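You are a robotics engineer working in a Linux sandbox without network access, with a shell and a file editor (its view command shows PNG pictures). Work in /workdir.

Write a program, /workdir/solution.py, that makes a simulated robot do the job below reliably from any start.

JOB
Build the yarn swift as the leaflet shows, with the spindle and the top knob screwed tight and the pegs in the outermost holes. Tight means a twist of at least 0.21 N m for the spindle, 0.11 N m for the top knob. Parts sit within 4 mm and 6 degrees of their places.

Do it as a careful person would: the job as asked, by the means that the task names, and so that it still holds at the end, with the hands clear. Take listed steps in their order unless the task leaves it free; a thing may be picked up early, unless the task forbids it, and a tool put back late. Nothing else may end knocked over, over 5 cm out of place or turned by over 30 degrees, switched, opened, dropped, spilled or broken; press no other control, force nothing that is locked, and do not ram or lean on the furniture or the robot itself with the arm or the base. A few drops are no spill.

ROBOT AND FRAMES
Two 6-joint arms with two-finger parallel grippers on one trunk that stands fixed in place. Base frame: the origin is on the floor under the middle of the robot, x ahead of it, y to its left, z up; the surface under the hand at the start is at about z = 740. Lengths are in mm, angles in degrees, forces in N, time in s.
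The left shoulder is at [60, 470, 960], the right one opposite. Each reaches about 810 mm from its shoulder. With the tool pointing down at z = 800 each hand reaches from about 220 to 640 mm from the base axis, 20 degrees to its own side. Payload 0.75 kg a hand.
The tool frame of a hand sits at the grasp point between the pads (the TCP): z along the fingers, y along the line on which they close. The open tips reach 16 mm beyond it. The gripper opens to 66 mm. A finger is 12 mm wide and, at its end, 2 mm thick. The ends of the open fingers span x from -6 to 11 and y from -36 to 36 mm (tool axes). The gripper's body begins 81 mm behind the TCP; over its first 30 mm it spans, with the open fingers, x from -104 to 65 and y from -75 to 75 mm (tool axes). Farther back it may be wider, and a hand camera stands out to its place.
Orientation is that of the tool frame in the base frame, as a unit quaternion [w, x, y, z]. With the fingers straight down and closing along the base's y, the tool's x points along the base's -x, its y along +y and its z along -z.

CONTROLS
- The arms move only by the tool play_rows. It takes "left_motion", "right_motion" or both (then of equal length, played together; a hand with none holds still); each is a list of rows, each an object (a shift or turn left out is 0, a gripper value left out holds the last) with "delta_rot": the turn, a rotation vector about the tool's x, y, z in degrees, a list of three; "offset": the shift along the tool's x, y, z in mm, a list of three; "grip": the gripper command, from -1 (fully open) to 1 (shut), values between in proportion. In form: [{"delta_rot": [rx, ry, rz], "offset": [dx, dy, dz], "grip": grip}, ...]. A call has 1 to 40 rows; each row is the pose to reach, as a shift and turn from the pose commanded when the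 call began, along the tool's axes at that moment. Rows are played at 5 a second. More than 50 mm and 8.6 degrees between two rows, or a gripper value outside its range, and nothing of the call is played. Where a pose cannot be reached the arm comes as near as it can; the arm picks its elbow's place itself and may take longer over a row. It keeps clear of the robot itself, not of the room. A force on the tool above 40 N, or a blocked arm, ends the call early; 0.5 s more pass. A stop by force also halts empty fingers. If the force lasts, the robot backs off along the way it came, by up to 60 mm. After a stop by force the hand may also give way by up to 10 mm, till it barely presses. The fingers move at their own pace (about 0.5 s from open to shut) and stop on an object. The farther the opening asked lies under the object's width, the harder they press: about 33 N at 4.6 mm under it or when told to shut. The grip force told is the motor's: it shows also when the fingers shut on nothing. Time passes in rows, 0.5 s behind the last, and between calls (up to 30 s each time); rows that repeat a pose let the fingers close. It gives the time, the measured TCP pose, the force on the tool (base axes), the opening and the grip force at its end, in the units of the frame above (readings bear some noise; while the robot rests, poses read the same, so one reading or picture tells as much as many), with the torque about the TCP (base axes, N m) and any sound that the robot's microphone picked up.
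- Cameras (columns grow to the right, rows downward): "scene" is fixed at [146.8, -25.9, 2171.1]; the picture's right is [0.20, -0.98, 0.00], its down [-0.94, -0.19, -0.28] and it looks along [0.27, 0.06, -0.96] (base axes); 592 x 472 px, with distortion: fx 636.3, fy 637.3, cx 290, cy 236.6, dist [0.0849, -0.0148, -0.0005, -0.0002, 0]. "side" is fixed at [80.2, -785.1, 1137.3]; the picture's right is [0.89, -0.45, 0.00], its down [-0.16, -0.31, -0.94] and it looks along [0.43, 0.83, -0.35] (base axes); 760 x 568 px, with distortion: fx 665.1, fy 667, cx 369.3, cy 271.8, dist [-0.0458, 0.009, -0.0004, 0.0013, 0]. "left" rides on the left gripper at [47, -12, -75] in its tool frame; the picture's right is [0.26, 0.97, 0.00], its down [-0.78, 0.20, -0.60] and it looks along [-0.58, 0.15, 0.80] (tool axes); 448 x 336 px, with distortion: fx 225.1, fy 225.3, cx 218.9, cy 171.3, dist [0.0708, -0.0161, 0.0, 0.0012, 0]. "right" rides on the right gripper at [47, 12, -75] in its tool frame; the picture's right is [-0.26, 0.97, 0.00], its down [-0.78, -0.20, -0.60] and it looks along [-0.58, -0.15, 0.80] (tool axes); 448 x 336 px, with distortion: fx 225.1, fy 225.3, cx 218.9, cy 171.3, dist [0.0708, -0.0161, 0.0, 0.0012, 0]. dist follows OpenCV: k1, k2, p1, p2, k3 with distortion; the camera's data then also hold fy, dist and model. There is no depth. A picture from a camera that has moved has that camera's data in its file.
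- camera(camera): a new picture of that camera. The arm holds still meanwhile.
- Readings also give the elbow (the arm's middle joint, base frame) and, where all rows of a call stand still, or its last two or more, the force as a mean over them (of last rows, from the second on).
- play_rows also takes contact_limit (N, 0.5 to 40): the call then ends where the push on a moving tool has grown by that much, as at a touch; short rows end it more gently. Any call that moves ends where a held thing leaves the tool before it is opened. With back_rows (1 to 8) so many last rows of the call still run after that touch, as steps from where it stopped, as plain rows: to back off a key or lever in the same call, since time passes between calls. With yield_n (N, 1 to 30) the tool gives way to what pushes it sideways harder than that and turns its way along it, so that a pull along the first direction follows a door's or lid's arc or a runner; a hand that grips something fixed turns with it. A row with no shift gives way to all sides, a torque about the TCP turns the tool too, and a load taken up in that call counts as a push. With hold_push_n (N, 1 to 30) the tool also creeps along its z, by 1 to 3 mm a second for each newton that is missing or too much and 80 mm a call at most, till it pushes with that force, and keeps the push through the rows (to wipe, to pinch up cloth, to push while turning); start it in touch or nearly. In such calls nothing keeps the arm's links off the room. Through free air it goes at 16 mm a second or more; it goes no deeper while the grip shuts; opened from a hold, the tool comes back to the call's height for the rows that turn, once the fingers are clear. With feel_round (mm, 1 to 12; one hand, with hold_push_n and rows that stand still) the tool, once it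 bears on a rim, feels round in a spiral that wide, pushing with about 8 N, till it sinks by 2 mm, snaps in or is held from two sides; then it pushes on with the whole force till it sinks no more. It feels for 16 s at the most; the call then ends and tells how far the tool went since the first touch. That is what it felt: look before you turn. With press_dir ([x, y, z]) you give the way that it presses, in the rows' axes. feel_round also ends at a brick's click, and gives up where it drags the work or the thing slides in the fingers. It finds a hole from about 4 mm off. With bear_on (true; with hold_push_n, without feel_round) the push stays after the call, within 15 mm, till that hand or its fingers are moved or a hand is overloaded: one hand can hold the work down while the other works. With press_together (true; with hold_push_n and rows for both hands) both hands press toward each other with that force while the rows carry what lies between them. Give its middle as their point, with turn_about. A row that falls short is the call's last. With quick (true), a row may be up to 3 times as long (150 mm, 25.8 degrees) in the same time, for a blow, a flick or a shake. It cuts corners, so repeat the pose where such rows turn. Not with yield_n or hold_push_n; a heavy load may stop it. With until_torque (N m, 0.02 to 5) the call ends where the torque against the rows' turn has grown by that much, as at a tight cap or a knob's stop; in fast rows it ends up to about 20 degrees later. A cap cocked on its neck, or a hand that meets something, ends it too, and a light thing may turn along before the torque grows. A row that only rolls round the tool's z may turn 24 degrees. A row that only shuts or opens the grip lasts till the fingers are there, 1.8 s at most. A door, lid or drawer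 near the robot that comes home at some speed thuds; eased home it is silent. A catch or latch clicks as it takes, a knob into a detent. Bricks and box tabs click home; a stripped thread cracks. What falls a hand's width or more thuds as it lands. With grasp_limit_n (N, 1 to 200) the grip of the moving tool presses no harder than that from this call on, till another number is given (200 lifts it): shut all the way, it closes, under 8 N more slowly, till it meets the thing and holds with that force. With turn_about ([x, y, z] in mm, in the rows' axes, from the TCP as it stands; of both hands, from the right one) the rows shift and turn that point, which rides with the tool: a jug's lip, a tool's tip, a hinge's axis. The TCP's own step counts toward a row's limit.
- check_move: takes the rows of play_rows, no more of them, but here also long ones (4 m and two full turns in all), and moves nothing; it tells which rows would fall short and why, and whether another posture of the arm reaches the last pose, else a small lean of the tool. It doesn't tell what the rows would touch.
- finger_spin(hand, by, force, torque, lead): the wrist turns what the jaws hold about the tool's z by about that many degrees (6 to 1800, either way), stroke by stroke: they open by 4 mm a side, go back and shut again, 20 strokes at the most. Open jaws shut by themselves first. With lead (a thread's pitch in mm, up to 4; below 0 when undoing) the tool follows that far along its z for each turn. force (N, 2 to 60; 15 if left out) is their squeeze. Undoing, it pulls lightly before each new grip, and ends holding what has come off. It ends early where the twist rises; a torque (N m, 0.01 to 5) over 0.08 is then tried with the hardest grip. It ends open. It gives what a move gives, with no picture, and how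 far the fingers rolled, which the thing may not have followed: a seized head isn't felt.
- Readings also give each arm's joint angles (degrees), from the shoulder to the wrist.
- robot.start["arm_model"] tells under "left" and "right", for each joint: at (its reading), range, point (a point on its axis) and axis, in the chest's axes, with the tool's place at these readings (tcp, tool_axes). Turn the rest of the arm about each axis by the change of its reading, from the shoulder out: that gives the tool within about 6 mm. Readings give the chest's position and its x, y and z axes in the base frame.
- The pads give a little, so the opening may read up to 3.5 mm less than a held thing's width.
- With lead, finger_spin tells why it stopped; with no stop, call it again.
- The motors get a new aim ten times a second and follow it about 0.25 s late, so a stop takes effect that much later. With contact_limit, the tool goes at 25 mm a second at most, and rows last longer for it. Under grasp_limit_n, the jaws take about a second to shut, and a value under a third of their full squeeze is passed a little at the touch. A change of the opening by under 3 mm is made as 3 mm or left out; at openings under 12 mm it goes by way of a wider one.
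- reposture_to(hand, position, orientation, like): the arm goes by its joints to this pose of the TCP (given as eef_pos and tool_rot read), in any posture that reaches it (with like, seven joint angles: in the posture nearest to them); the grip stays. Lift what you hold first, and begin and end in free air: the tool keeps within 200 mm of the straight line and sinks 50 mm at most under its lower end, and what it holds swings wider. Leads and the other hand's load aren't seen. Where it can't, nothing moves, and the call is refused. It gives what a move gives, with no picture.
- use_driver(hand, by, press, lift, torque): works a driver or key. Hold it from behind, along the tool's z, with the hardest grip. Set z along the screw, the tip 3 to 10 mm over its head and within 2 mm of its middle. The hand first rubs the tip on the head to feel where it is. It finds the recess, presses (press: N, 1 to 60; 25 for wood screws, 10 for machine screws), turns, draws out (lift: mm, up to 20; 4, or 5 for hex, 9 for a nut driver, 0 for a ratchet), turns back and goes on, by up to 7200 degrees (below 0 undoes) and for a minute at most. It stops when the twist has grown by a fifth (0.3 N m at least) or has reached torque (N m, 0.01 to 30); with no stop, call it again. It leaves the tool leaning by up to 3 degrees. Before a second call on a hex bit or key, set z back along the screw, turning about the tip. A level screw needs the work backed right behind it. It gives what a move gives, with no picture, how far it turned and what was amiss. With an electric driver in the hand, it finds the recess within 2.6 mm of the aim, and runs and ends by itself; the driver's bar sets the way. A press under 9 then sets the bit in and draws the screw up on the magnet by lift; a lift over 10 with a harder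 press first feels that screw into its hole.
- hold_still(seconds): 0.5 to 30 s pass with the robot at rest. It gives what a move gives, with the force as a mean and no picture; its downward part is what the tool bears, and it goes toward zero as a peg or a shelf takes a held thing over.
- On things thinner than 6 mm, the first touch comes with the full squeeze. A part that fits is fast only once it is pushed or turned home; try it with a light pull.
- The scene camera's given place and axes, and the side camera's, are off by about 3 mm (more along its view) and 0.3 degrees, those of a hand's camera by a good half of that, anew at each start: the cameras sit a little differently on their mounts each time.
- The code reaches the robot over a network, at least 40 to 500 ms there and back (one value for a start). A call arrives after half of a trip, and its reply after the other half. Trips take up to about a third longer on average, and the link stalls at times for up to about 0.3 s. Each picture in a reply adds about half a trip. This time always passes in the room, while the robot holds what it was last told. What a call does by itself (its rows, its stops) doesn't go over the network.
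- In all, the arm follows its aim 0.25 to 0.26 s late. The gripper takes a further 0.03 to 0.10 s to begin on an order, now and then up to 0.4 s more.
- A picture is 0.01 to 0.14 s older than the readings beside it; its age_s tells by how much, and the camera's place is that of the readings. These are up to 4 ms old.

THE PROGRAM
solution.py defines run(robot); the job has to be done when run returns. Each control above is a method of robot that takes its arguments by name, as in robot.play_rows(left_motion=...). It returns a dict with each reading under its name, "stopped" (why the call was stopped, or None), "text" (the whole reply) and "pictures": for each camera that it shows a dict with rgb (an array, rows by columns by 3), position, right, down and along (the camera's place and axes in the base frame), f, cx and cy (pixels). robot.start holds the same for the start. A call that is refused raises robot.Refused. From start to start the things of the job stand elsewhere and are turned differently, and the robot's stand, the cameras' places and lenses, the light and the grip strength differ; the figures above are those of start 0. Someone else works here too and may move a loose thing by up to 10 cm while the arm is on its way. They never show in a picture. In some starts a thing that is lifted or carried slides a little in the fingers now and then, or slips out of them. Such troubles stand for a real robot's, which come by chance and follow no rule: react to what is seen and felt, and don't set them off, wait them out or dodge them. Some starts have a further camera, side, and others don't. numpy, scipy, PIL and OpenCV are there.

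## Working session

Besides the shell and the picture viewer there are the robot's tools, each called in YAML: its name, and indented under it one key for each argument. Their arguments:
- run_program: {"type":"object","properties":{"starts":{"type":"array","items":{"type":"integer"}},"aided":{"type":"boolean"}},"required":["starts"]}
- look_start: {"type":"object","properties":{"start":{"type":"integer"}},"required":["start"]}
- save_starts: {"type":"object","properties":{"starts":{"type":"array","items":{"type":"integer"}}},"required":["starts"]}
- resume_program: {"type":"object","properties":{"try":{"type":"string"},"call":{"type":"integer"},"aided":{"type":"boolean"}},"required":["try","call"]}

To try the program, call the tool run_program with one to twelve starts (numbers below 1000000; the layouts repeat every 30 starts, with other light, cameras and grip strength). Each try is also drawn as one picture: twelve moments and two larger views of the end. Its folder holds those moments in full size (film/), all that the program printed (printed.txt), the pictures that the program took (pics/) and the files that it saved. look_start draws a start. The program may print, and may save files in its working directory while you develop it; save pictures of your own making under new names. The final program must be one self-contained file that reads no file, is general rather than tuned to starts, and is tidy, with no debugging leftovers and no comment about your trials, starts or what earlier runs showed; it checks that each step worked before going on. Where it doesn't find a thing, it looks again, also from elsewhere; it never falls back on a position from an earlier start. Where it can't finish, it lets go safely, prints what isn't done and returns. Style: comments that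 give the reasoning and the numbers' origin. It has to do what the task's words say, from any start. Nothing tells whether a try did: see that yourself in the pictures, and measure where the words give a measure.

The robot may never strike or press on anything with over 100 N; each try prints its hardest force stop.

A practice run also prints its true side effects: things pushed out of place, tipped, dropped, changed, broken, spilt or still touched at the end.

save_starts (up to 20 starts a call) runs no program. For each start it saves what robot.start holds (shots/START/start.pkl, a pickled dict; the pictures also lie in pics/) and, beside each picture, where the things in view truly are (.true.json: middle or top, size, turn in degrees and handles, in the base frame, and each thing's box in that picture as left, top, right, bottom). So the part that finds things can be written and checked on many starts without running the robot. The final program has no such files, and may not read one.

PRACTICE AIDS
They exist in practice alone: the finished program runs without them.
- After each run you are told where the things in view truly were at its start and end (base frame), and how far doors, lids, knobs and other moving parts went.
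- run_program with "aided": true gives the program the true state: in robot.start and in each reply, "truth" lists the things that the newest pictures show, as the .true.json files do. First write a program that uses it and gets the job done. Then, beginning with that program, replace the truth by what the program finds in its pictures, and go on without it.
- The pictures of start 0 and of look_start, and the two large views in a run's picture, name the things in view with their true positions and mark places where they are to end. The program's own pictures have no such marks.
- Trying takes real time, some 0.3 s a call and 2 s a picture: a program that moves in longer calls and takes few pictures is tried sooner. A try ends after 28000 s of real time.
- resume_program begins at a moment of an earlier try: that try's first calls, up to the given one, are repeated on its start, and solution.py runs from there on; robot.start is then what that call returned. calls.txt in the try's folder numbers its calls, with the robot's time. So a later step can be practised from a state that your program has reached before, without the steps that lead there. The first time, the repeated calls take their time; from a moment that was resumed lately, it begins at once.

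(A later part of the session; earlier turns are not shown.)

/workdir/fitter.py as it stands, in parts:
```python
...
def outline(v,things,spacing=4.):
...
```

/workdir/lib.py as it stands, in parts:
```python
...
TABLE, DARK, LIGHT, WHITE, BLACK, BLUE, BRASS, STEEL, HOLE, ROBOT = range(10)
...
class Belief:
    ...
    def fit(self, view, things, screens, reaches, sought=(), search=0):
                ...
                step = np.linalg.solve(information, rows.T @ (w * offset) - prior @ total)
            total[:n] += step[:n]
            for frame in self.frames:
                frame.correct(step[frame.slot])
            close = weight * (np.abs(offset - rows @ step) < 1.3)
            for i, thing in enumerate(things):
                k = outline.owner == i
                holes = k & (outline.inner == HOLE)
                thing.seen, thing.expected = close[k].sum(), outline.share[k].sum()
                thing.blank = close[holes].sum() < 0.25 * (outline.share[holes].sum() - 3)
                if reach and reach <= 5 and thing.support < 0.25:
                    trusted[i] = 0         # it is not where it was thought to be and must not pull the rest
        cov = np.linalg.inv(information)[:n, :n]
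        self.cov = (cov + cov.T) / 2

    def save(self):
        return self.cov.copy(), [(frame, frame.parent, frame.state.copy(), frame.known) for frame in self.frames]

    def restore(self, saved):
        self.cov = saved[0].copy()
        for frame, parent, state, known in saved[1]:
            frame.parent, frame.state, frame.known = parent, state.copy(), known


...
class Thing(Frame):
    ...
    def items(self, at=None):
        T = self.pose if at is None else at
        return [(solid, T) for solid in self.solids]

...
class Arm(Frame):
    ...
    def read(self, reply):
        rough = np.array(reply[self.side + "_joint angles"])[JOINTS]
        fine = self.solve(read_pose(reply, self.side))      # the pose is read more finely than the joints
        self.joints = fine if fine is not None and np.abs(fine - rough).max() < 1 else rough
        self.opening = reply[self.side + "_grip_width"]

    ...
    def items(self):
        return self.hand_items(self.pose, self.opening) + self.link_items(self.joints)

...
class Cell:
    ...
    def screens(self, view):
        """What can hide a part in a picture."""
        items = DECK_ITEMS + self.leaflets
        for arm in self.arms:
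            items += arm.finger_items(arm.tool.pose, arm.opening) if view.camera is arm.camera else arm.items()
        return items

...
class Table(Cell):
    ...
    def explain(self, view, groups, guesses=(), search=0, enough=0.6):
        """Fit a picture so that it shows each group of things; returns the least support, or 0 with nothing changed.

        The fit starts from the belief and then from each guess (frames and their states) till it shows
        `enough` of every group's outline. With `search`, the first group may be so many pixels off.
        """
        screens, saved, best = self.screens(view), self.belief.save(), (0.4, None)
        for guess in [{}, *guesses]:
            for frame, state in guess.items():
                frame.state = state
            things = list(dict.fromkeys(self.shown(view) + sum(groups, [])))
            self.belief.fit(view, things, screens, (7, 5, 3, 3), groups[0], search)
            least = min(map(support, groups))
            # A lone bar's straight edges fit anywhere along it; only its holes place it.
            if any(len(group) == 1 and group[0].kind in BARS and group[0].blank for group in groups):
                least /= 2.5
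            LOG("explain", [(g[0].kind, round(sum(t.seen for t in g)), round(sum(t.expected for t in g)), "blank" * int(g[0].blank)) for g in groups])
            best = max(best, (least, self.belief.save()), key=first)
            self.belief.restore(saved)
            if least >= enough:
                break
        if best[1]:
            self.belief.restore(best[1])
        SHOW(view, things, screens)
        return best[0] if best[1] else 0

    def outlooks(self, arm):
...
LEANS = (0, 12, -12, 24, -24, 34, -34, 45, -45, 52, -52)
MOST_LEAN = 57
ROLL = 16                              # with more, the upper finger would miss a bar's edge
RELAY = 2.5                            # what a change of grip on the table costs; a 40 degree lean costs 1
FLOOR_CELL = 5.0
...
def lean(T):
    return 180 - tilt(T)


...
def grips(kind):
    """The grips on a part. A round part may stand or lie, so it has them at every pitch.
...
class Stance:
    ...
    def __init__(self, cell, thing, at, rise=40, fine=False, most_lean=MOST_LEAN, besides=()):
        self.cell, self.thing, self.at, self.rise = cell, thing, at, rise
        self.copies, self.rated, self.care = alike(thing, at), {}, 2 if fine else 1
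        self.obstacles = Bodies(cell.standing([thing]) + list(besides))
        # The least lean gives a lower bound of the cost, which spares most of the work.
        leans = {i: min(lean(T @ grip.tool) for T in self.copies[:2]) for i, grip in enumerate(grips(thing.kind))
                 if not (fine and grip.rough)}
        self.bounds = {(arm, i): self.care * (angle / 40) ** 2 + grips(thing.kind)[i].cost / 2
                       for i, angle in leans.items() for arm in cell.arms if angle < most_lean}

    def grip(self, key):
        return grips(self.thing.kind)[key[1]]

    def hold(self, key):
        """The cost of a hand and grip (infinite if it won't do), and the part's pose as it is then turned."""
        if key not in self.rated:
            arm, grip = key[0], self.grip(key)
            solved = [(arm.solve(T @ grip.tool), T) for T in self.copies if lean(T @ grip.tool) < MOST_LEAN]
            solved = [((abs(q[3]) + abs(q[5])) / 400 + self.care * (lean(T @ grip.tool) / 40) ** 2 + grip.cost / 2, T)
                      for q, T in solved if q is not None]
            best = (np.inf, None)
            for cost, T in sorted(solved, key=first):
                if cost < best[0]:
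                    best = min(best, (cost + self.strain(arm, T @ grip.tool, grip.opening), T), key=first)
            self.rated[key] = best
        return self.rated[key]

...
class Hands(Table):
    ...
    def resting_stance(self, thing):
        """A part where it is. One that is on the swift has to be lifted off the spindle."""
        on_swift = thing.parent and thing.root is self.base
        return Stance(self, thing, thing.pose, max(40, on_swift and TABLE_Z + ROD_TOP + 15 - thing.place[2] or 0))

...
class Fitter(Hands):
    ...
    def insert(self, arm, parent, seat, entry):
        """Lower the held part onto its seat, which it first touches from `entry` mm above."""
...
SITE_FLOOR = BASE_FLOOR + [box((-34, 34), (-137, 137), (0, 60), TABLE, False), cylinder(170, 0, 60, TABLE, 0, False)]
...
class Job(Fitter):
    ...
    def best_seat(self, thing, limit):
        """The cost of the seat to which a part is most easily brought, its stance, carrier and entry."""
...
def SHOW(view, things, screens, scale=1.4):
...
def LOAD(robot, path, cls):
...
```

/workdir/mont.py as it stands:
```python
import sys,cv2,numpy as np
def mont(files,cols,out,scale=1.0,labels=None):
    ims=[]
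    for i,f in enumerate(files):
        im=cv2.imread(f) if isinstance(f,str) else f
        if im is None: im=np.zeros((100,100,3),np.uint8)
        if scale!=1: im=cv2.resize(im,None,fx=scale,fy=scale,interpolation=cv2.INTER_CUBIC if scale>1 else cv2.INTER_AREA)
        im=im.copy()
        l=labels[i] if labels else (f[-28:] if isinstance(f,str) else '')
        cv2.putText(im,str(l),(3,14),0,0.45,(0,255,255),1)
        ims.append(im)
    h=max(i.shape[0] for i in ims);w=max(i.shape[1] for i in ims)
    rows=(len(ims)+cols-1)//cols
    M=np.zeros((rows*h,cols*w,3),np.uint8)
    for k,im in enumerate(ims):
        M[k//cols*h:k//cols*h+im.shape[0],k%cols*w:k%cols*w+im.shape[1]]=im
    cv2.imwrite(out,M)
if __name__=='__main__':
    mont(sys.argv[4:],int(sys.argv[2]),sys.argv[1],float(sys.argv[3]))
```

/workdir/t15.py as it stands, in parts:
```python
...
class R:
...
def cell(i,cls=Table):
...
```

View /workdir/runs/027_start6/film.png

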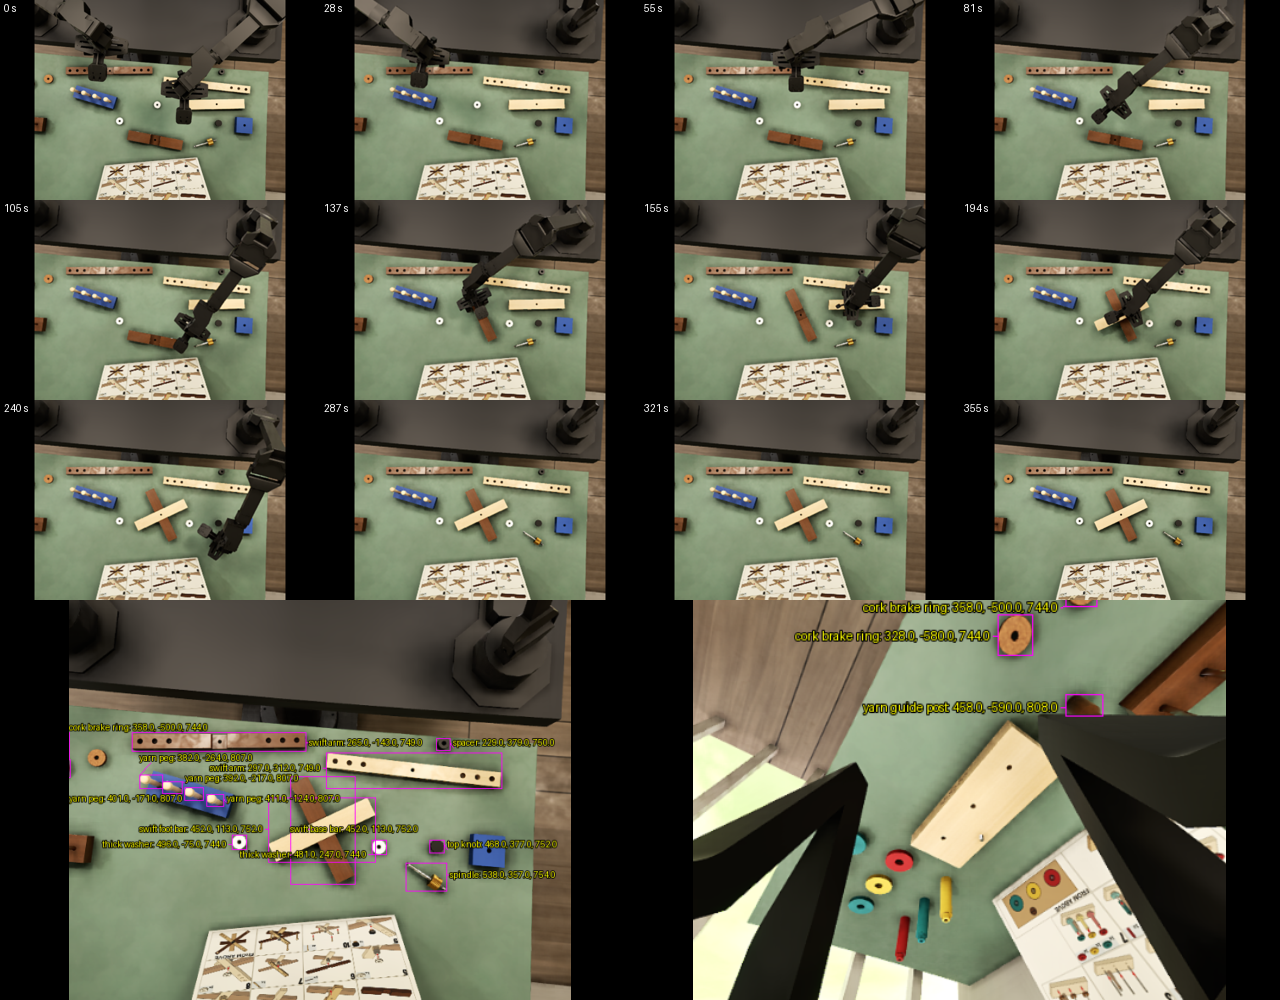

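```bash
cd /workdir && ls runs/027_start6 | head -80 | tr '\n' ' '; python3 mont.py v/a.png 3 0.75 runs/027_start6/fit{104,106,121,123,130}_0.jpg runs/027_start14/fit{077,090,092,099}_0.jpg
```

```text
calls.pkl calls.txt film film.png fit003_0.jpg fit005_0.jpg fit007_0.jpg fit009_0.jpg fit011_0.jpg fit014_0.jpg fit016_0.jpg fit018_0.jpg fit020_0.jpg fit022_0.jpg fit024_0.jpg fit024_1.jpg fit026_0.jpg fit028_0.jpg fit035_0.jpg fit037_0.jpg fit043_0.jpg fit045_0.jpg fit047_0.jpg fit051_0.jpg fit054_0.jpg fit059_0.jpg fit061_0.jpg fit063_0.jpg fit065_0.jpg fit076_0.jpg fit078_0.jpg fit080_0.jpg fit086_0.jpg fit088_0.jpg fit090_0.jpg fit100_0.jpg fit102_0.jpg fit104_0.jpg fit106_0.jpg fit110_0.jpg fit112_0.jpg fit118_0.jpg fit121_0.jpg fit123_0.jpg fit128_0.jpg fit130_0.jpg fit135_0.jpg fit137_0.jpg fit142_0.jpg fit144_0.jpg fit149_0.jpg fit151_0.jpg fit156_0.jpg fit158_0.jpg log.txt pics printed.txt solution.py state_basebar_24.pkl state_footbar_61.pkl state_footbar_76.pkl state_spindle_102.pkl state_spindle_128.pkl state_spindle_135.pkl state_spindle_142.pkl state_spindle_149.pkl state_spindle_156.pkl 
```

View /workdir/v/a.png

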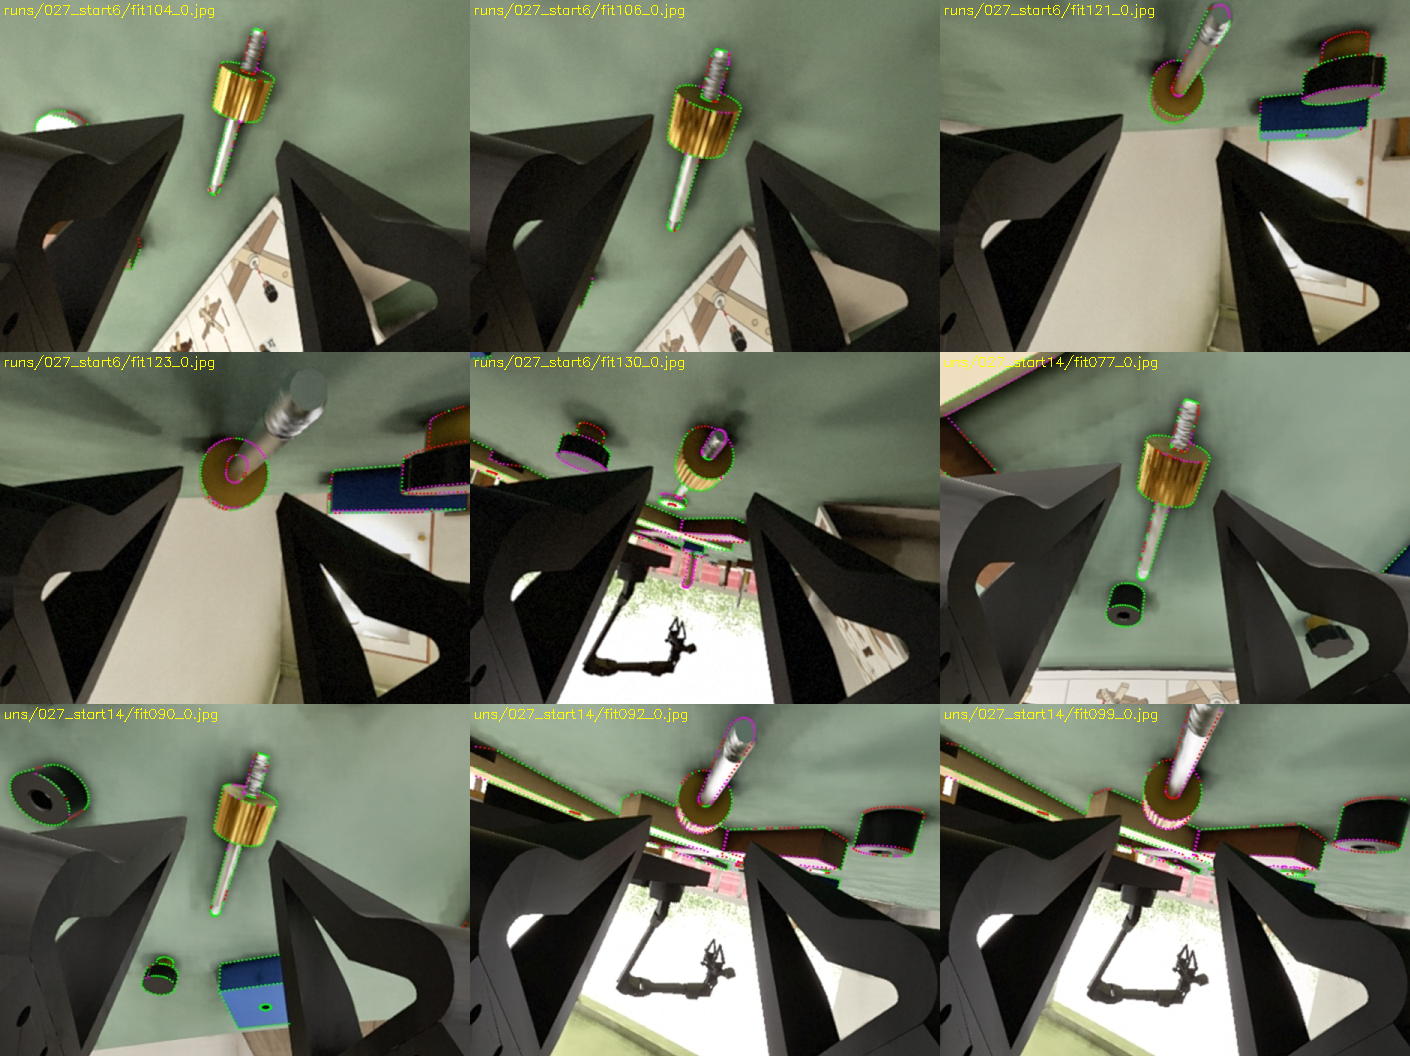

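```bash
cd /workdir && python3 - <<'E'
import re
def sub(f,a,b):
    s=open(f).read(); assert s.count(a)==1,(f,a,s.count(a)); open(f,'w').write(s.replace(a,b))
sub('src/c_world.py','''                thing.seen, thing.expected = close[k].sum(), outline.share[k].sum()
''','''                # Steel mirrors the table, so it is no surprise if one of its edges is missed.
                missed = (outline.share - close) * np.where((outline.inner == STEEL) | (outline.outer == STEEL), 0.3, 1)
                thing.seen, thing.expected = close[k].sum(), (close + missed)[k].sum()
''')
sub('src/f_survey.py','''        screens, saved, best = self.screens(view), self.belief.save(), (0.4, None)
''','''        screens, saved, best = self.screens(view), self.belief.save(), (-np.inf, 0, saved_none)
'''.replace('saved_none','None'))
sub('src/f_survey.py','''            best = max(best, (least, self.belief.save()), key=first)
            self.belief.restore(saved)
            if least >= enough:
                break
        if best[1]:
            self.belief.restore(best[1])
        SHOW(view, things, screens)
        return best[0] if best[1] else 0
''','''            if least > 0.4:
                evidence = sum(thing.seen - 0.3 * thing.expected for group in groups for thing in group)
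                best = max(best, (evidence, least, self.belief.save()), key=first)
            self.belief.restore(saved)
            if best[1] >= enough:
                break
        self.belief.restore(best[2] or saved)
        SHOW(view, things, screens)
        return best[1]
''')
sub('src/g_grips.py','''            solved = [((abs(q[3]) + abs(q[5])) / 400 + self.care * (lean(T @ grip.tool) / 40) ** 2 + grip.cost / 2, T)
                      for q, T in solved if q is not None]
''','''            solved = [((abs(q[3]) + abs(q[5])) / 400 + self.slant(T @ grip.tool) + grip.cost / 2, T)
                      for q, T in solved if q is not None]
''')
sub('src/g_grips.py','''        leans = {i: min(lean(T @ grip.tool) for T in self.copies[:2]) for i, grip in enumerate(grips(thing.kind))
                 if not (fine and grip.rough)}
        self.bounds = {(arm, i): self.care * (angle / 40) ** 2 + grips(thing.kind)[i].cost / 2
                       for i, angle in leans.items() for arm in cell.arms if angle < most_lean}
''','''        tools = {i: min((T @ grip.tool for T in self.copies[:2]), key=lean) for i, grip in enumerate(grips(thing.kind))
                 if not (fine and grip.rough)}
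        self.bounds = {(arm, i): self.slant(T) + grips(thing.kind)[i].cost / 2
                       for i, T in tools.items() for arm in cell.arms if lean(T) < most_lean}

    def slant(self, T):
        """The cost of a tool's lean; it is more where the hand camera then looks flat along the table."""
        gaze = math.degrees(math.acos(-T[2, :3] @ GAZE))
        return self.care * ((lean(T) / 40) ** 2 + (max(0, gaze - 62) / 25) ** 2)
''')
sub('src/g_grips.py','''MOST_LEAN = 57
''','''MOST_LEAN = 57
GAZE = np.array([-0.59, 0, 0.8])       # the way that a hand camera looks, tool axes
''')
E
python3 build.py dev_log.py; python3 - <<'E'
import sys; sys.path.insert(0,'/workdir')
from t16 import *
import lib
for d,f in (('runs/027_start6','state_spindle_102.pkl'),('runs/027_start14','state_spindle_73.pkl')):
    c=LOAD(R(6),d+'/'+f,Job); t=c.part['spindle']
    c.reserved=[(s,c.base.pose) for s in SITE_FLOOR]
    cost,goal,_,_=c.best_seat(t,np.inf); st=c.resting_stance(t)
    rows=[]
    for k in goal.bounds:
        if k in st.bounds and k[0] is c.left:
            a,b=st.hold(k),goal.hold(k)
            if a[0]<99 or b[0]<99:
                G=st.grip(k); Ts=min((T@G.tool for T in st.copies[:2]),key=lean)
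                rows.append((k[1],G[1:4],'startlean',round(lean(Ts)),'gaze',round(math.degrees(math.acos(-Ts[2,:3]@GAZE))),round(a[0],1),'goal',round(b[0],1)))
    print(cost); [print(r) for r in rows]
E
```

```text
2.8471085688935616
(21, (29.5, 42.5, 0.0), 'startlean', 34, 'gaze', 71, inf, 'goal', np.float64(5.3))
(22, (29.5, 39.5, 0.8), 'startlean', 34, 'gaze', 71, np.float64(3.8), 'goal', np.float64(4.7))
(23, (29.5, 42.5, 0.0), 'startlean', 38, 'gaze', 75, inf, 'goal', np.float64(3.9))
(24, (29.5, 39.5, 0.8), 'startlean', 38, 'gaze', 75, np.float64(4.6), 'goal', np.float64(4.1))
(25, (29.5, 42.5, 0.0), 'startlean', 45, 'gaze', 82, inf, 'goal', np.float64(3.1))
(26, (29.5, 39.5, 0.8), 'startlean', 45, 'gaze', 82, inf, 'goal', np.float64(3.2))
(27, (29.5, 42.5, 0.0), 'startlean', 52, 'gaze', 89, inf, 'goal', np.float64(2.4))
(28, (29.5, 42.5, 0.0), 'startlean', 56, 'gaze', 92, inf, 'goal', np.float64(2.0))
(34, (29.5, 42.5, 0.0), 'startlean', 56, 'gaze', 21, inf, 'goal', np.float64(2.4))
(35, (29.5, 42.5, 0.0), 'startlean', 52, 'gaze', 17, inf, 'goal', np.float64(3.0))
(36, (29.5, 42.5, 0.0), 'startlean', 45, 'gaze', 11, inf, 'goal', np.float64(4.5))
(37, (29.5, 39.5, 0.8), 'startlean', 45, 'gaze', 11, inf, 'goal', np.float64(4.6))
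(38, (29.5, 42.5, 0.0), 'startlean', 38, 'gaze', 6, inf, 'goal', np.float64(6.3))
(39, (29.5, 39.5, 0.8), 'startlean', 38, 'gaze', 6, inf, 'goal', np.float64(6.5))
(40, (29.5, 42.5, 0.0), 'startlean', 34, 'gaze', 7, inf, 'goal', np.float64(7.6))
(41, (29.5, 39.5, 0.8), 'startlean', 34, 'gaze', 7, np.float64(3.0), 'goal', np.float64(7.8))
(68, (7.7, 20.7, 0.8), 'startlean', 34, 'gaze', 71, inf, 'goal', np.float64(4.6))
(69, (7.7, 17.7, 0.8), 'startlean', 34, 'gaze', 71, np.float64(3.6), 'goal', np.float64(4.6))
(70, (7.7, 20.7, 0.8), 'startlean', 38, 'gaze', 75, inf, 'goal', np.float64(4.1))
(71, (7.7, 17.7, 0.8), 'startlean', 38, 'gaze', 75, np.float64(4.9), 'goal', np.float64(4.1))
(72, (7.7, 20.7, 0.8), 'startlean', 45, 'gaze', 82, inf, 'goal', np.float64(3.2))
(73, (7.7, 17.7, 0.8), 'startlean', 45, 'gaze', 82, inf, 'goal', np.float64(3.2))
(74, (7.7, 20.7, 0.8), 'startlean', 52, 'gaze', 89, inf, 'goal', np.float64(2.5))
(75, (7.7, 20.7, 0.8), 'startlean', 56, 'gaze', 92, inf, 'goal', np.float64(2.1))
(81, (7.7, 20.7, 0.8), 'startlean', 56, 'gaze', 21, inf, 'goal', np.float64(2.4))
(82, (7.7, 20.7, 0.8), 'startlean', 52, 'gaze', 17, inf, 'goal', np.float64(3.1))
(83, (7.7, 20.7, 0.8), 'startlean', 45, 'gaze', 11, inf, 'goal', np.float64(4.5))
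(84, (7.7, 17.7, 0.8), 'startlean', 45, 'gaze', 11, inf, 'goal', np.float64(4.5))
(85, (7.7, 20.7, 0.8), 'startlean', 38, 'gaze', 6, inf, 'goal', np.float64(6.5))
(86, (7.7, 17.7, 0.8), 'startlean', 38, 'gaze', 6, inf, 'goal', np.float64(6.5))
(87, (7.7, 20.7, 0.8), 'startlean', 34, 'gaze', 7, inf, 'goal', np.float64(7.7))
(88, (7.7, 17.7, 0.8), 'startlean', 34, 'gaze', 7, np.float64(2.7), 'goal', np.float64(7.7))
2.7489779175612727
(21, (29.5, 42.5, 0.0), 'startlean', 34, 'gaze', 71, np.float64(2.5), 'goal', np.float64(4.4))
(22, (29.5, 39.5, 0.8), 'startlean', 34, 'gaze', 71, inf, 'goal', np.float64(4.6))
(23, (29.5, 42.5, 0.0), 'startlean', 38, 'gaze', 75, inf, 'goal', np.float64(3.9))
(24, (29.5, 39.5, 0.8), 'startlean', 38, 'gaze', 75, inf, 'goal', np.float64(4.1))
(25, (29.5, 42.5, 0.0), 'startlean', 45, 'gaze', 81, inf, 'goal', np.float64(3.1))
(26, (29.5, 39.5, 0.8), 'startlean', 45, 'gaze', 81, inf, 'goal', np.float64(3.2))
(27, (29.5, 42.5, 0.0), 'startlean', 52, 'gaze', 88, inf, 'goal', np.float64(2.4))
(28, (29.5, 42.5, 0.0), 'startlean', 56, 'gaze', 92, inf, 'goal', np.float64(2.0))
(34, (29.5, 42.5, 0.0), 'startlean', 56, 'gaze', 21, inf, 'goal', np.float64(2.3))
(35, (29.5, 42.5, 0.0), 'startlean', 52, 'gaze', 17, inf, 'goal', np.float64(3.0))
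(36, (29.5, 42.5, 0.0), 'startlean', 45, 'gaze', 11, inf, 'goal', np.float64(4.4))
(37, (29.5, 39.5, 0.8), 'startlean', 45, 'gaze', 11, inf, 'goal', np.float64(4.6))
(38, (29.5, 42.5, 0.0), 'startlean', 38, 'gaze', 6, inf, 'goal', np.float64(6.3))
(39, (29.5, 39.5, 0.8), 'startlean', 38, 'gaze', 6, np.float64(3.2), 'goal', np.float64(6.5))
(40, (29.5, 42.5, 0.0), 'startlean', 34, 'gaze', 7, inf, 'goal', np.float64(7.5))
(41, (29.5, 39.5, 0.8), 'startlean', 34, 'gaze', 7, np.float64(1.9), 'goal', np.float64(7.7))
(68, (7.7, 20.7, 0.8), 'startlean', 34, 'gaze', 71, inf, 'goal', np.float64(4.6))
(69, (7.7, 17.7, 0.8), 'startlean', 34, 'gaze', 71, inf, 'goal', np.float64(4.6))
(70, (7.7, 20.7, 0.8), 'startlean', 38, 'gaze', 75, inf, 'goal', np.float64(4.1))
(71, (7.7, 17.7, 0.8), 'startlean', 38, 'gaze', 75, inf, 'goal', np.float64(4.1))
(72, (7.7, 20.7, 0.8), 'startlean', 45, 'gaze', 81, inf, 'goal', np.float64(3.2))
(73, (7.7, 17.7, 0.8), 'startlean', 45, 'gaze', 81, inf, 'goal', np.float64(3.2))
(74, (7.7, 20.7, 0.8), 'startlean', 52, 'gaze', 88, inf, 'goal', np.float64(2.5))
(75, (7.7, 20.7, 0.8), 'startlean', 56, 'gaze', 92, inf, 'goal', np.float64(2.1))
(81, (7.7, 20.7, 0.8), 'startlean', 56, 'gaze', 21, inf, 'goal', np.float64(2.3))
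(82, (7.7, 20.7, 0.8), 'startlean', 52, 'gaze', 17, inf, 'goal', np.float64(3.0))
(83, (7.7, 20.7, 0.8), 'startlean', 45, 'gaze', 11, inf, 'goal', np.float64(4.5))
(84, (7.7, 17.7, 0.8), 'startlean', 45, 'gaze', 11, inf, 'goal', np.float64(4.5))
(85, (7.7, 20.7, 0.8), 'startlean', 38, 'gaze', 6, inf, 'goal', np.float64(6.4))
(86, (7.7, 17.7, 0.8), 'startlean', 38, 'gaze', 6, inf, 'goal', np.float64(6.4))
(87, (7.7, 20.7, 0.8), 'startlean', 34, 'gaze', 7, inf, 'goal', np.float64(7.7))
(88, (7.7, 17.7, 0.8), 'startlean', 34, 'gaze', 7, inf, 'goal', np.float64(7.7))
```

run_program:
  starts: [6,14]

```text
start 6: the program ran to its end; ended at 1036 s after 449 calls; force stops 0; side effects: ys low on the floor; picture: runs/028_start6/film.png
truly, at the start (base frame, mm): swift base bar middle [568.0, 96.0, 752.0], turned -96.0 degrees; swift foot bar middle [383.0, 363.0, 752.0], turned -84.0 degrees; spacer middle [229.0, 379.0, 750.0], turned 30.0 degrees; thick washer middle [496.0, -75.0, 744.0], turned 164.0 degrees; swift arm middle [265.0, -143.0, 749.0], turned 95.0 degrees; swift arm middle [297.0, 312.0, 749.0], turned -92.0 degrees; thick washer middle [406.0, 92.0, 744.0], turned 77.0 degrees; yarn peg middle [411.0, -124.0, 807.0], turned -102.0 degrees; yarn peg middle [401.0, -171.0, 807.0], turned -102.0 degrees; yarn peg middle [392.0, -217.0, 807.0], turned -102.0 degrees; yarn peg middle [382.0, -264.0, 807.0], turned -102.0 degrees; spindle middle [564.0, 322.0, 755.0], turned -69.0 degrees; top knob middle [468.0, 377.0, 752.0], turned 153.0 degrees; peg block middle [396.0, -194.0, 755.0], turned -102.0 degrees; spindle block middle [468.0, 490.0, 754.0], turned -90.0 degrees; leaflet middle [759.0, 101.0, 873.0], turned -80.0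 degrees
truly, at the end (base frame, mm): swift base bar middle [458.0, 123.0, 752.0], turned 31.0 degrees; swift foot bar middle [458.0, 123.0, 752.0], turned 121.0 degrees; spacer middle [458.0, 123.0, 796.0], turned -137.0 degrees; thick washer middle [496.0, -75.0, 744.0], turned 164.0 degrees; swift arm middle [344.0, 679.0, 17.0], turned 13.0 degrees; swift arm middle [297.0, 312.0, 749.0], turned -92.0 degrees; thick washer middle [458.0, 123.0, 810.0], turned 77.0 degrees; yarn peg middle [411.0, -124.0, 807.0], turned -102.0 degrees; yarn peg middle [401.0, -171.0, 807.0], turned -102.0 degrees; yarn peg middle [392.0, -217.0, 807.0], turned -102.0 degrees; yarn peg middle [382.0, -264.0, 807.0], turned -102.0 degrees; spindle middle [458.0, 123.0, 798.0], turned 38.0 degrees; top knob middle [468.0, 377.0, 752.0], turned 153.0 degrees; cork brake ring middle [328.0, -580.0, 744.0], turned -90.0 degrees; yarn guide post middle [458.0, -590.0, 808.0], turned -90.0 degrees; cork brake ring middle [358.0, -500.0, 744.0], turned -90.0 degrees
Stopped because the dark arm is nowhere to be seen. Not done: fit the dark arm, fit the light arm, fit the washer, fit the knob, fit the peg, fit the peg, fit the peg, fit the peg.

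start 14: the program ran to its end; ended at 219 s after 86 calls; force stops 0; side effects: none; picture: runs/028_start14/film.png
truly, at the start (base frame, mm): swift base bar middle [447.0, 10.0, 752.0], turned 81.0 degrees; swift foot bar middle [362.0, 363.0, 752.0], turned 93.0 degrees; spacer middle [544.0, 177.0, 750.0], turned -22.0 degrees; thick washer middle [368.0, -287.0, 744.0], turned 44.0 degrees; swift arm middle [271.0, -216.0, 749.0], turned -88.0 degrees; swift arm middle [270.0, 250.0, 749.0], turned -97.0 degrees; thick washer middle [532.0, -76.0, 744.0], turned 16.0 degrees; yarn peg middle [550.0, -234.0, 807.0], turned -120.0 degrees; yarn peg middle [526.0, -275.0, 807.0], turned -120.0 degrees; yarn peg middle [502.0, -317.0, 807.0], turned -120.0 degrees; yarn peg middle [478.0, -358.0, 807.0], turned -120.0 degrees; spindle middle [454.0, 194.0, 755.0], turned -7.0 degrees; top knob middle [555.0, 340.0, 752.0], turned -82.0 degrees; peg block middle [514.0, -296.0, 755.0], turned -120.0 degrees
truly, at the end (base frame, mm): swift base bar middle [418.0, 58.0, 752.0], turned -150.0 degrees; swift foot bar middle [354.0, 274.0, 752.0], turned 93.0 degrees; spacer middle [544.0, 177.0, 750.0], turned -22.0 degrees; thick washer middle [368.0, -287.0, 744.0], turned 44.0 degrees; swift arm middle [271.0, -216.0, 749.0], turned -88.0 degrees; swift arm middle [270.0, 250.0, 749.0], turned -97.0 degrees; thick washer middle [532.0, -76.0, 744.0], turned 16.0 degrees; yarn peg middle [550.0, -234.0, 807.0], turned -120.0 degrees; yarn peg middle [526.0, -275.0, 807.0], turned -120.0 degrees; yarn peg middle [502.0, -317.0, 807.0], turned -120.0 degrees; yarn peg middle [478.0, -358.0, 807.0], turned -120.0 degrees; spindle middle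 [454.0, 194.0, 755.0], turned -7.0 degrees; top knob middle [555.0, 340.0, 752.0], turned -82.0 degrees; cork brake ring middle [328.0, -680.0, 744.0], turned -90.0 degrees; cork brake ring middle [358.0, -600.0, 744.0], turned -90.0 degrees; yarn guide post middle [458.0, -690.0, 808.0], turned -90.0 degrees
Stopped because the foot bar is not where it was. Not done: fit the foot bar, fit the spindle, fit the spacer, fit the washer, fit the dark arm, fit the light arm, fit the washer, fit the knob, fit the peg, fit the peg, fit the peg, fit the peg.
```

```bash
cd /workdir; sed -n '/SAVED spindle/,$p' runs/028_start6/log.txt | grep -v 'explain' | cut -c1-170 | head -230
```

```text
[87 193] SAVED spindle_87 after call 87
[87 193] fetch spindle 8.08 ('left', 40.530114319581315, (7.7, 17.7, 0.8, False))
[87 193] shift spindle left 0.28 (29.5, 42.5, 0.0, False) [419.1 283.5 754.9]
[89 202] sight spindle [0.27 0.11 0.01]
[91 204] sight spindle [ 0.04  0.08 -0.  ]
[96 211] shut spindle 28.8 29.5
[98 212] in hand [-0.6   0.34 -0.8 ] [ 0.06 -0.83 -0.38]
[100 222] in hand [-0.2  -0.05  0.31] [-0.02 -0.09 -0.01]
[102 226] down [ 0.19  0.23 -0.21]
[105 230] sight spindle [ 1.75 -3.5  -0.07]
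[105 230] fetch spindle 5.53 ('left', 38.32419865606499, (29.5, 42.5, 0.0, False))
[107 237] sight spindle [ 0.22  0.13 -0.27]
[109 240] sight spindle [-0.66 -0.3  -0.28]
[112 244] shut spindle 28.4 29.5
[114 246] in hand [-1.04 -0.16  0.83] [-0.57  2.72 -0.69]
[117 262] in hand [ 0.77 -0.06 -1.39] [ 0.1  -0.95  0.07]
[118 264] lower 24 [ 0.24  0.55 24.64]
[119 264] in hand [ 0.17 -0.04 -0.12] [ 0.06 -0.14  0.  ]
[120 266] lower 19 [-0.2   0.29 20.77]
[121 268] lower 16 [-0.55  0.38 14.79]
[122 269] lower 13.79 [-1.31  0.21 12.82]
[123 271] lower 6 [-0.6   0.67  5.22]
[124 272] lower 2 [-0.78  0.55  1.13]
[125 273] lower -3 [ 0.36 -0.18  0.25]
[129 277] seated spindle [-0.03 -0.32 -0.27] [-0.12  0.14 -0.  ]
[131 286] review []
[131 286] SAVED spindle_screw_131 after call 131
[133 292] stroke 11.32 0.2 [  4.79   7.1  -69.31] [451.75 112.73 739.99] 30.22
[135 295] stroke 11.84 0.43 [  0.32   1.67 -28.56] [451.94 112.86 739.99] 30.26
[137 299] shut spindle 29.0 29.5
[139 311] rolled -149.46 0.1 [4.2, -4.6, 11.0]
[144 324] stroke 10.72 0.15 [-1.19  1.25 -1.84] [451.69 113.16 739.99] 30.14
[147 328] shut spindle 29.0 29.5
[149 342] rolled -149.63 0.12 [-3.9, 2.7, 7.9]
[154 355] stroke 9.89 0.12 [-0.79  1.62 -0.48] [451.02 114.13 739.99] 29.81
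[159 361] shut spindle 29.0 29.5
[161 375] rolled -149.56 0.1 [4.8, -4.5, 8.2]
[166 387] stroke 8.83 0.43 [ 0.38  1.14 -0.61] [451.4  114.51 739.99] 29.82
[167 389] shut spindle 29.0 29.5
[169 402] rolled -149.6 0.08 [0.4, -1.2, 7.4]
[174 415] stroke 7.63 0.57 [-0.55  0.7  -1.57] [450.85 114.9  739.99] 29.79
[177 419] shut spindle 29.0 29.5
[179 433] rolled -149.67 0.11 [1.8, -2.8, 7.9]
[184 445] stroke 6.68 0.63 [-1.42  2.69 -1.63] [449.8  115.58 739.99] 29.61
[187 450] shut spindle 29.0 29.5
[189 459] rolled -149.62 0.11 [2.0, -1.8, 9.6]
[194 472] stroke 5.68 0.75 [-0.89  0.62 -1.34] [449.19 116.41 739.99] 29.5
[196 475] shut spindle 29.0 29.5
[198 479] STOPPED play_rows stopped in row 6 (left hand): the torque grew by the amount asked; the commanded pose is now the measured one
[198 479] rolled 112.79 -0.3 [-2.4, 2.1, -0.9]
[199 481] tighten 0.35 111.59 110.79 29.0 782.68 [-1.9, 1.1, 13.0]
[200 483] tighten 0.39 111.37 110.19 29.0 782.68 [-2.5, 2.4, 12.2]
[203 485] tight at 5.07
[206 494] review []
[206 494] SAVED spacer_206 after call 206
[206 494] fetch spacer 2.27 ('left', 24.000138510805527, (26, 39, 0.0, False))
[208 498] sight spacer [-0.41  0.12  0.  ]
[210 500] sight spacer [0.02 0.14 0.  ]
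[214 506] shut spacer 24.7 26
[216 508] in hand [-0.03 -0.04  0.67] [-0.05 -0.31 -0.03]
[219 520] in hand [-0.29  0.03  0.33] [-0.01 -0.17  0.01]
[220 522] lower 77 [ 0.92  0.58 76.51]
[221 522] in hand [-0.04  0.03  0.08] [-0.04 -0.06  0.  ]
[222 525] lower 72 [ 0.36  0.46 71.39]
[223 526] lower 69 [ 0.27 -0.23 69.  ]
[224 527] lower 67 [-0.47  0.9  65.57]
[225 529] lower 59 [-0.51  0.38 60.04]
[226 532] lower 2 [-0.17 -0.71  2.76]
[227 533] lower -3 [ 0.55 -0.46 -0.53]
[231 538] seated spacer [-0.02  0.2   0.19] [-0.19  0.03 -0.  ]
[233 547] review []
[233 547] SAVED washer_233 after call 233
[233 547] fetch washer 0.17 ('left', 0.000798981157572598, (32, 45, 0.0, False))
[235 554] sight washer [-0.05 -0.12  0.  ]
[237 556] sight washer [-0.04  0.08  0.  ]
[240 561] shut washer 30.8 32
[242 563] in hand [-0.45 -0.13  0.06] [-0.1  -2.86  0.02]
[244 568] in hand [0.01 0.04 0.07] [-0.   -1.16  0.  ]
[245 570] lower 57 [ 0.11 -0.04 57.29]
[246 570] in hand [-0.01  0.01  0.02] [-0.05 -0.27  0.02]
[247 572] lower 52 [ 0.13 -0.26 50.76]
[248 573] lower 49 [ 1.37 -1.24 50.63]
[249 575] lower 47 [-0.17 -0.06 46.65]
[250 576] lower 39 [ 0.56 -0.39 39.94]
[251 579] lower 2 [ 0.71 -0.58  3.43]
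[252 580] lower -3 [ 1.23 -0.7   0.22]
[256 585] seated washer [0.12 0.07 1.2 ] [ 0.06 -0.04  0.  ]
[258 592] review [('spindle', 1, 1), ('spacer', 0, 0)]
[258 592] SAVED darkarm_258 after call 258
[258 592] fetch dark arm 1.86 ('right', 23.99989948145435, (34, 47, 0.0, False))
[260 600] sight dark arm [-0.41  0.06 -0.  ]
[262 602] sight dark arm [0.03 0.46 0.  ]
[264 606] shut dark arm 33.7 34
[266 608] in hand [ 0.7  -0.2  -1.11] [-0.29 -0.07 -0.01]
[268 616] in hand [-0.19 -0.01  0.48] [ 0.13  0.07 -0.06]
[269 618] lower 49 [ 0.13 -0.32 41.97]
[270 618] in hand [-0.12 -0.02  0.15] [ 0.1   0.02 -0.04]
[271 620] lower 40.97 [ 0.8  -0.06 38.86]
[272 621] lower 37.86 [ 0.53 -0.35 38.72]
[273 622] lower 37.72 [-0.32  0.44 37.12]
[274 624] lower 31 [ 0.79 -0.28 32.68]
[275 626] lower 2 [ 2.85  3.26 21.7 ]
[276 629] lower -3 [ 4.12  5.13 22.21]
[276 629] RETRY the dark arm does not go into its place
[279 632] in hand [-1.58 -0.05 -5.55] [-0.04 -7.87  0.09]
[279 632] RETRY a line leaves the right hand's reach
[280 634] RETRY a pose is out of the right hand's reach
[280 634] TROUBLE dark arm a pose is out of the right hand's reach
[282 640] in hand [-0.37  0.06  0.05] [0.01 0.04 0.  ]
[285 646] down [-0.21  1.2   0.61]
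[288 649] sight dark arm [0.37 0.57 0.  ]
[290 656] review [('spindle', 1, 1), ('spacer', 0, 0)]
[290 656] SAVED darkarm_290 after call 290
[290 656] fetch dark arm 2.34 ('right', 24.00357388070691, (34, 47, 0.0, False))
[292 664] sight dark arm [-0.09 -0.22 -0.  ]
[294 666] sight dark arm [-0.12  0.59  0.  ]
[296 671] shut dark arm 33.7 34
[298 673] in hand [-0.61 -0.08 -1.04] [-0.03 -0.11 -0.02]
[300 680] in hand [-0.16 -0.08  0.29] [ 0.13  0.07 -0.05]
[301 682] lower 49 [-0.79  0.19 45.86]
[302 682] in hand [ 0.01 -0.03  0.03] [ 0.05  0.   -0.02]
[303 684] lower 44 [ 0.01 -0.17 46.68]
[304 685] lower 41 [ 0.55 -0.62 39.66]
[305 686] lower 38.66 [ 0.14  0.48 36.96]
[306 688] lower 31 [ 0.63 -0.51 28.83]
[307 690] lower 2 [ 3.12  4.5  21.91]
[308 693] lower -3 [ 4.27  5.39 22.03]
[308 693] RETRY the dark arm does not go into its place
[311 696] in hand [-1.68 -0.08 -5.41] [-0.03 -7.68  0.07]
[311 696] RETRY a line leaves the right hand's reach
[312 698] RETRY a pose is out of the right hand's reach
[312 698] TROUBLE dark arm a pose is out of the right hand's reach
[314 705] in hand [-0.29  0.03 -0.02] [ 0.04  0.03 -0.02]
[316 709] down [0.22 0.45 0.9 ]
[319 714] sight dark arm [0.62 0.17 0.  ]
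[321 721] review [('spindle', 1, 1), ('spacer', 0, 0)]
[321 721] SAVED darkarm_321 after call 321
[321 721] fetch dark arm inf None
[321 721] shift dark arm right 0.01 (34, 47, 0.0, False) [ 270. -125.  740.]
[323 729] sight dark arm [0.11 0.12 0.  ]
[325 731] sight dark arm [-0.01  0.27  0.  ]
[327 735] shut dark arm 33.7 34
[329 736] in hand [ 0.25 -0.05 -0.58] [-0.13 -0.03 -0.11]
[331 739] in hand [ 0.19  0.01 -0.05] [0.   0.05 0.04]
[333 743] down [ 0.77 -0.04  0.53]
[336 746] sight dark arm [ 1.21 -0.28  0.  ]
[336 746] fetch dark arm 0.4 ('left', 11.997857957082914, (34, 47, 0.0, False))
[339 760] sight dark arm [ 0.68 -0.58 -0.  ]
[341 763] sight dark arm [-0.28 -0.03  0.  ]
[346 770] shut dark arm 33.7 34
[348 772] in hand [-0.27 -0.03 -0.17] [ 0.08 -0.26 -0.1 ]
[350 779] in hand [ 0.85 -0.01 -0.05] [-0.01 -0.08  0.09]
[351 782] lower 49 [-2.66 -0.89 48.26]
[352 782] in hand [ 0.2  -0.02 -0.04] [0.   0.   0.02]
[353 784] lower 44 [-0.51  0.56 44.27]
[354 785] lower 41 [-1.2  -0.67 39.77]
[355 786] lower 38.77 [ 0.77 -0.94 40.3 ]
[356 788] lower 31 [ 2.05 -1.49 37.01]
[357 794] STOPPED play_rows stopped in row 3 (left hand): it sank and bears again, or is held from two sides; the commanded pose is now the measured one
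[357 794] felt [ 2.92 -2.05 29.47]
[358 796] lower 2 [ 5.27 -4.29 17.07]
[359 799] lower -3 [ 5.52 -4.44 17.02]
[359 799] RETRY the dark arm does not go into its place
[362 802] in hand [  2.92   0.2  -21.65] [  0.02 -32.18  -0.2 ]
[363 807] lower 49 [ 1.45  1.   49.76]
[364 807] in hand [ 8.82 -0.09  1.63] [ 0.03 -0.58  0.01]
[365 810] lower 44 [ 0.93 -0.86 43.55]
[366 811] lower 41 [ 1.63 -0.32 40.72]
[367 813] lower 39 [ 0.41  0.94 37.06]
[368 815] lower 31 [-0.24  0.22 37.13]
[369 818] STOPPED play_rows stopped in row 3 (left hand): it sank and bears again, or is held from two sides; the commanded pose is now the measured one
[369 818] felt [ 0.16 -0.12 27.55]
[370 821] lower 2 [ 0.67 -0.35 27.24]
[371 824] lower -3 [ 1.09 -0.69 27.32]
[371 824] RETRY the dark arm does not go into its place
[374 827] RETRY the dark arm or its place is not seen as expected
[374 827] TROUBLE dark arm the dark arm or its place is not seen as expected
[374 827] RECOVER a pose is out of the left hand's reach
[374 827] RECOVER a pose is out of the left hand's reach
[374 827] RECOVER a pose is out of the left hand's reach
[376 837] review [('dark arm', 1, 2), ('spindle', 1, 1), ('spacer', 0, 0)]
[376 837] SAVED darkarm_376 after call 376
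[376 837] fetch dark arm 0.24 ('left', 8.367741174938516, (34, 47, 0.0, False))
[378 839] TROUBLE dark arm the dark arm is not where it was
[382 844] review [('spindle', 1, 1), ('spacer', 0, 0)]
[382 844] find dark arm False []
[382 844] find dark arm False [(0.37, 0.14, array([ 702., -465.])), (0.31, 0.09, array([ 386., -485.])), (0.27, 0.11, array([ 506., -421.]))]
[383 844] find dark arm False []
[383 844] find dark arm False []
[385 852] find dark arm False []
[385 852] find dark arm False []
[387 857] find dark arm False []
[387 857] find dark arm False [(0.28, 0.11, array([ 358., -485.])), (0.25, 0.2, array([ 498., -457.])), (0.24, 0.32, array([ 556., -327.]))]
[389 863] find dark arm False []
[389 863] find dark arm False []
[391 871] find dark arm False [(0.26, 0.04, array([210., 511.])), (0.25, 0.07, array([210., 311.]))]
[391 871] find dark arm False [(0.31, 0.07, array([210., 335.])), (0.27, 0.24, array([208., 505.])), (0.25, 0.02, array([210., 219.]))]
[393 878] find dark arm False []
[393 878] find dark arm False []
[395 883] find dark arm False []
[395 883] find dark arm False [(0.5, 0.13, array([ 582., -485.])), (0.42, 0.12, array([ 534., -389.])), (0.36, 0.27, array([ 482., -301.]))]
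[397 887] find dark arm False []
[397 887] find dark arm False []
[400 897] find dark arm False []
[400 897] find dark arm False [(0.29, 0.02, array([ 566., -485.])), (0.26, 0.02, array([ 670., -485.])), (0.25, 0.06, array([ 454., -481.]))]
[402 902] find dark arm False [(0.47, 0.04, array([286., 591.])), (0.41, 0.01, array([410., 595.])), (0.26, 0.0, array([514., 595.]))]
[402 902] find dark arm False [(0.43, 0.04, array([286., 591.])), (0.37, 0.01, array([390., 591.])), (0.24, 0.01, array([494., 591.]))]
[404 908] find dark arm False []
[404 908] find dark arm False [(0.25, 0.32, array([ 499., -458.])), (0.24, 0.1, array([ 354., -485.])), (0.23, 0.13, array([ 282., -413.]))]
[406 917] find dark arm False []
[406 917] find dark arm False [(0.25, 0.04, array([210., -17.])), (0.23, 0.05, array([ 210., -325.])), (0.23, 0.08, array([210., 163.]))]
[408 923] find dark arm False []
[408 923] find dark arm False [(0.3, 0.12, array([ 654., -345.])), (0.3, 0.06, array([ 518., -473.])), (0.23, 0.12, array([ 378., -421.]))]
[410 928] find dark arm False []
[410 928] find dark arm False []
[412 932] find dark arm False []
[412 932] find dark arm False [(0.3, 0.14, array([ 522., -453.])), (0.25, 0.09, array([ 642., -341.])), (0.24, 0.06, array([ 670., -485.]))]
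[412 932] TROUBLE dark arm the dark arm is nowhere to be seen
[416 941] review [('spindle', 1, 1), ('spacer', 0, 0)]
[416 941] find dark arm False []
[416 941] find dark arm False [(0.37, 0.14, array([ 702., -465.])), (0.31, 0.08, array([ 386., -485.])), (0.27, 0.11, array([ 506., -421.]))]
[417 941] find dark arm False []
[417 941] find dark arm False []
[419 948] find dark arm False []
[419 948] find dark arm False []
[421 954] find dark arm False []
[421 954] find dark arm False [(0.28, 0.13, array([ 358., -485.])), (0.27, 0.26, array([ 504., -448.])), (0.26, 0.13, array([ 562., -289.]))]
[423 960] find dark arm False []
[423 960] find dark arm False []
[425 968] find dark arm False [(0.26, 0.25, array([208., 509.])), (0.25, 0.07, array([210., 311.]))]
```

```bash
cd /workdir && sed -n '/SAVED footbar/,$p' runs/028_start14/log.txt | cut -c1-200 | head -30
```

```text
[45 124] SAVED footbar_45 after call 45
[45 124] fetch foot bar 0.36 ('left', 0.0003999754127050892, (44, 57, 0.0, False))
[47 128] explain [('foot bar', 59, 112, 'blank')]
[47 128] TROUBLE foot bar the foot bar is not where it was
[52 138] review [('foot bar', 19, 42)]
[52 138] SAVED footbar_52 after call 52
[52 138] fetch foot bar 2.13 ('left', 11.999839046537517, (44, 57, 0.0, False))
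[54 144] explain [('foot bar', 94, 144, 'blank')]
[54 144] TROUBLE foot bar the foot bar is not where it was
[59 154] review [('foot bar', 19, 42)]
[59 154] SAVED footbar_59 after call 59
[59 154] fetch foot bar 2.13 ('left', 11.999839046537517, (44, 57, 0.0, False))
[61 160] explain [('foot bar', 92, 144, 'blank')]
[61 160] TROUBLE foot bar the foot bar is not where it was
[66 170] review [('foot bar', 19, 42)]
[66 170] SAVED footbar_66 after call 66
[66 170] fetch foot bar 2.13 ('left', 11.999839046537517, (44, 57, 0.0, False))
[68 176] explain [('foot bar', 93, 146, 'blank')]
[68 176] TROUBLE foot bar the foot bar is not where it was
[73 186] review [('foot bar', 19, 42)]
[73 186] SAVED footbar_73 after call 73
[73 186] fetch foot bar 2.13 ('left', 11.999839046537517, (44, 57, 0.0, False))
[75 192] explain [('foot bar', 90, 145, 'blank')]
[75 192] TROUBLE foot bar the foot bar is not where it was
[80 202] review [('foot bar', 19, 42)]
[80 202] SAVED footbar_80 after call 80
[80 202] fetch foot bar 2.13 ('left', 11.999839046537517, (44, 57, 0.0, False))
[82 208] explain [('foot bar', 90, 144, 'blank')]
[82 208] TROUBLE foot bar the foot bar is not where it was
[86 218] cpu 17.98
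```

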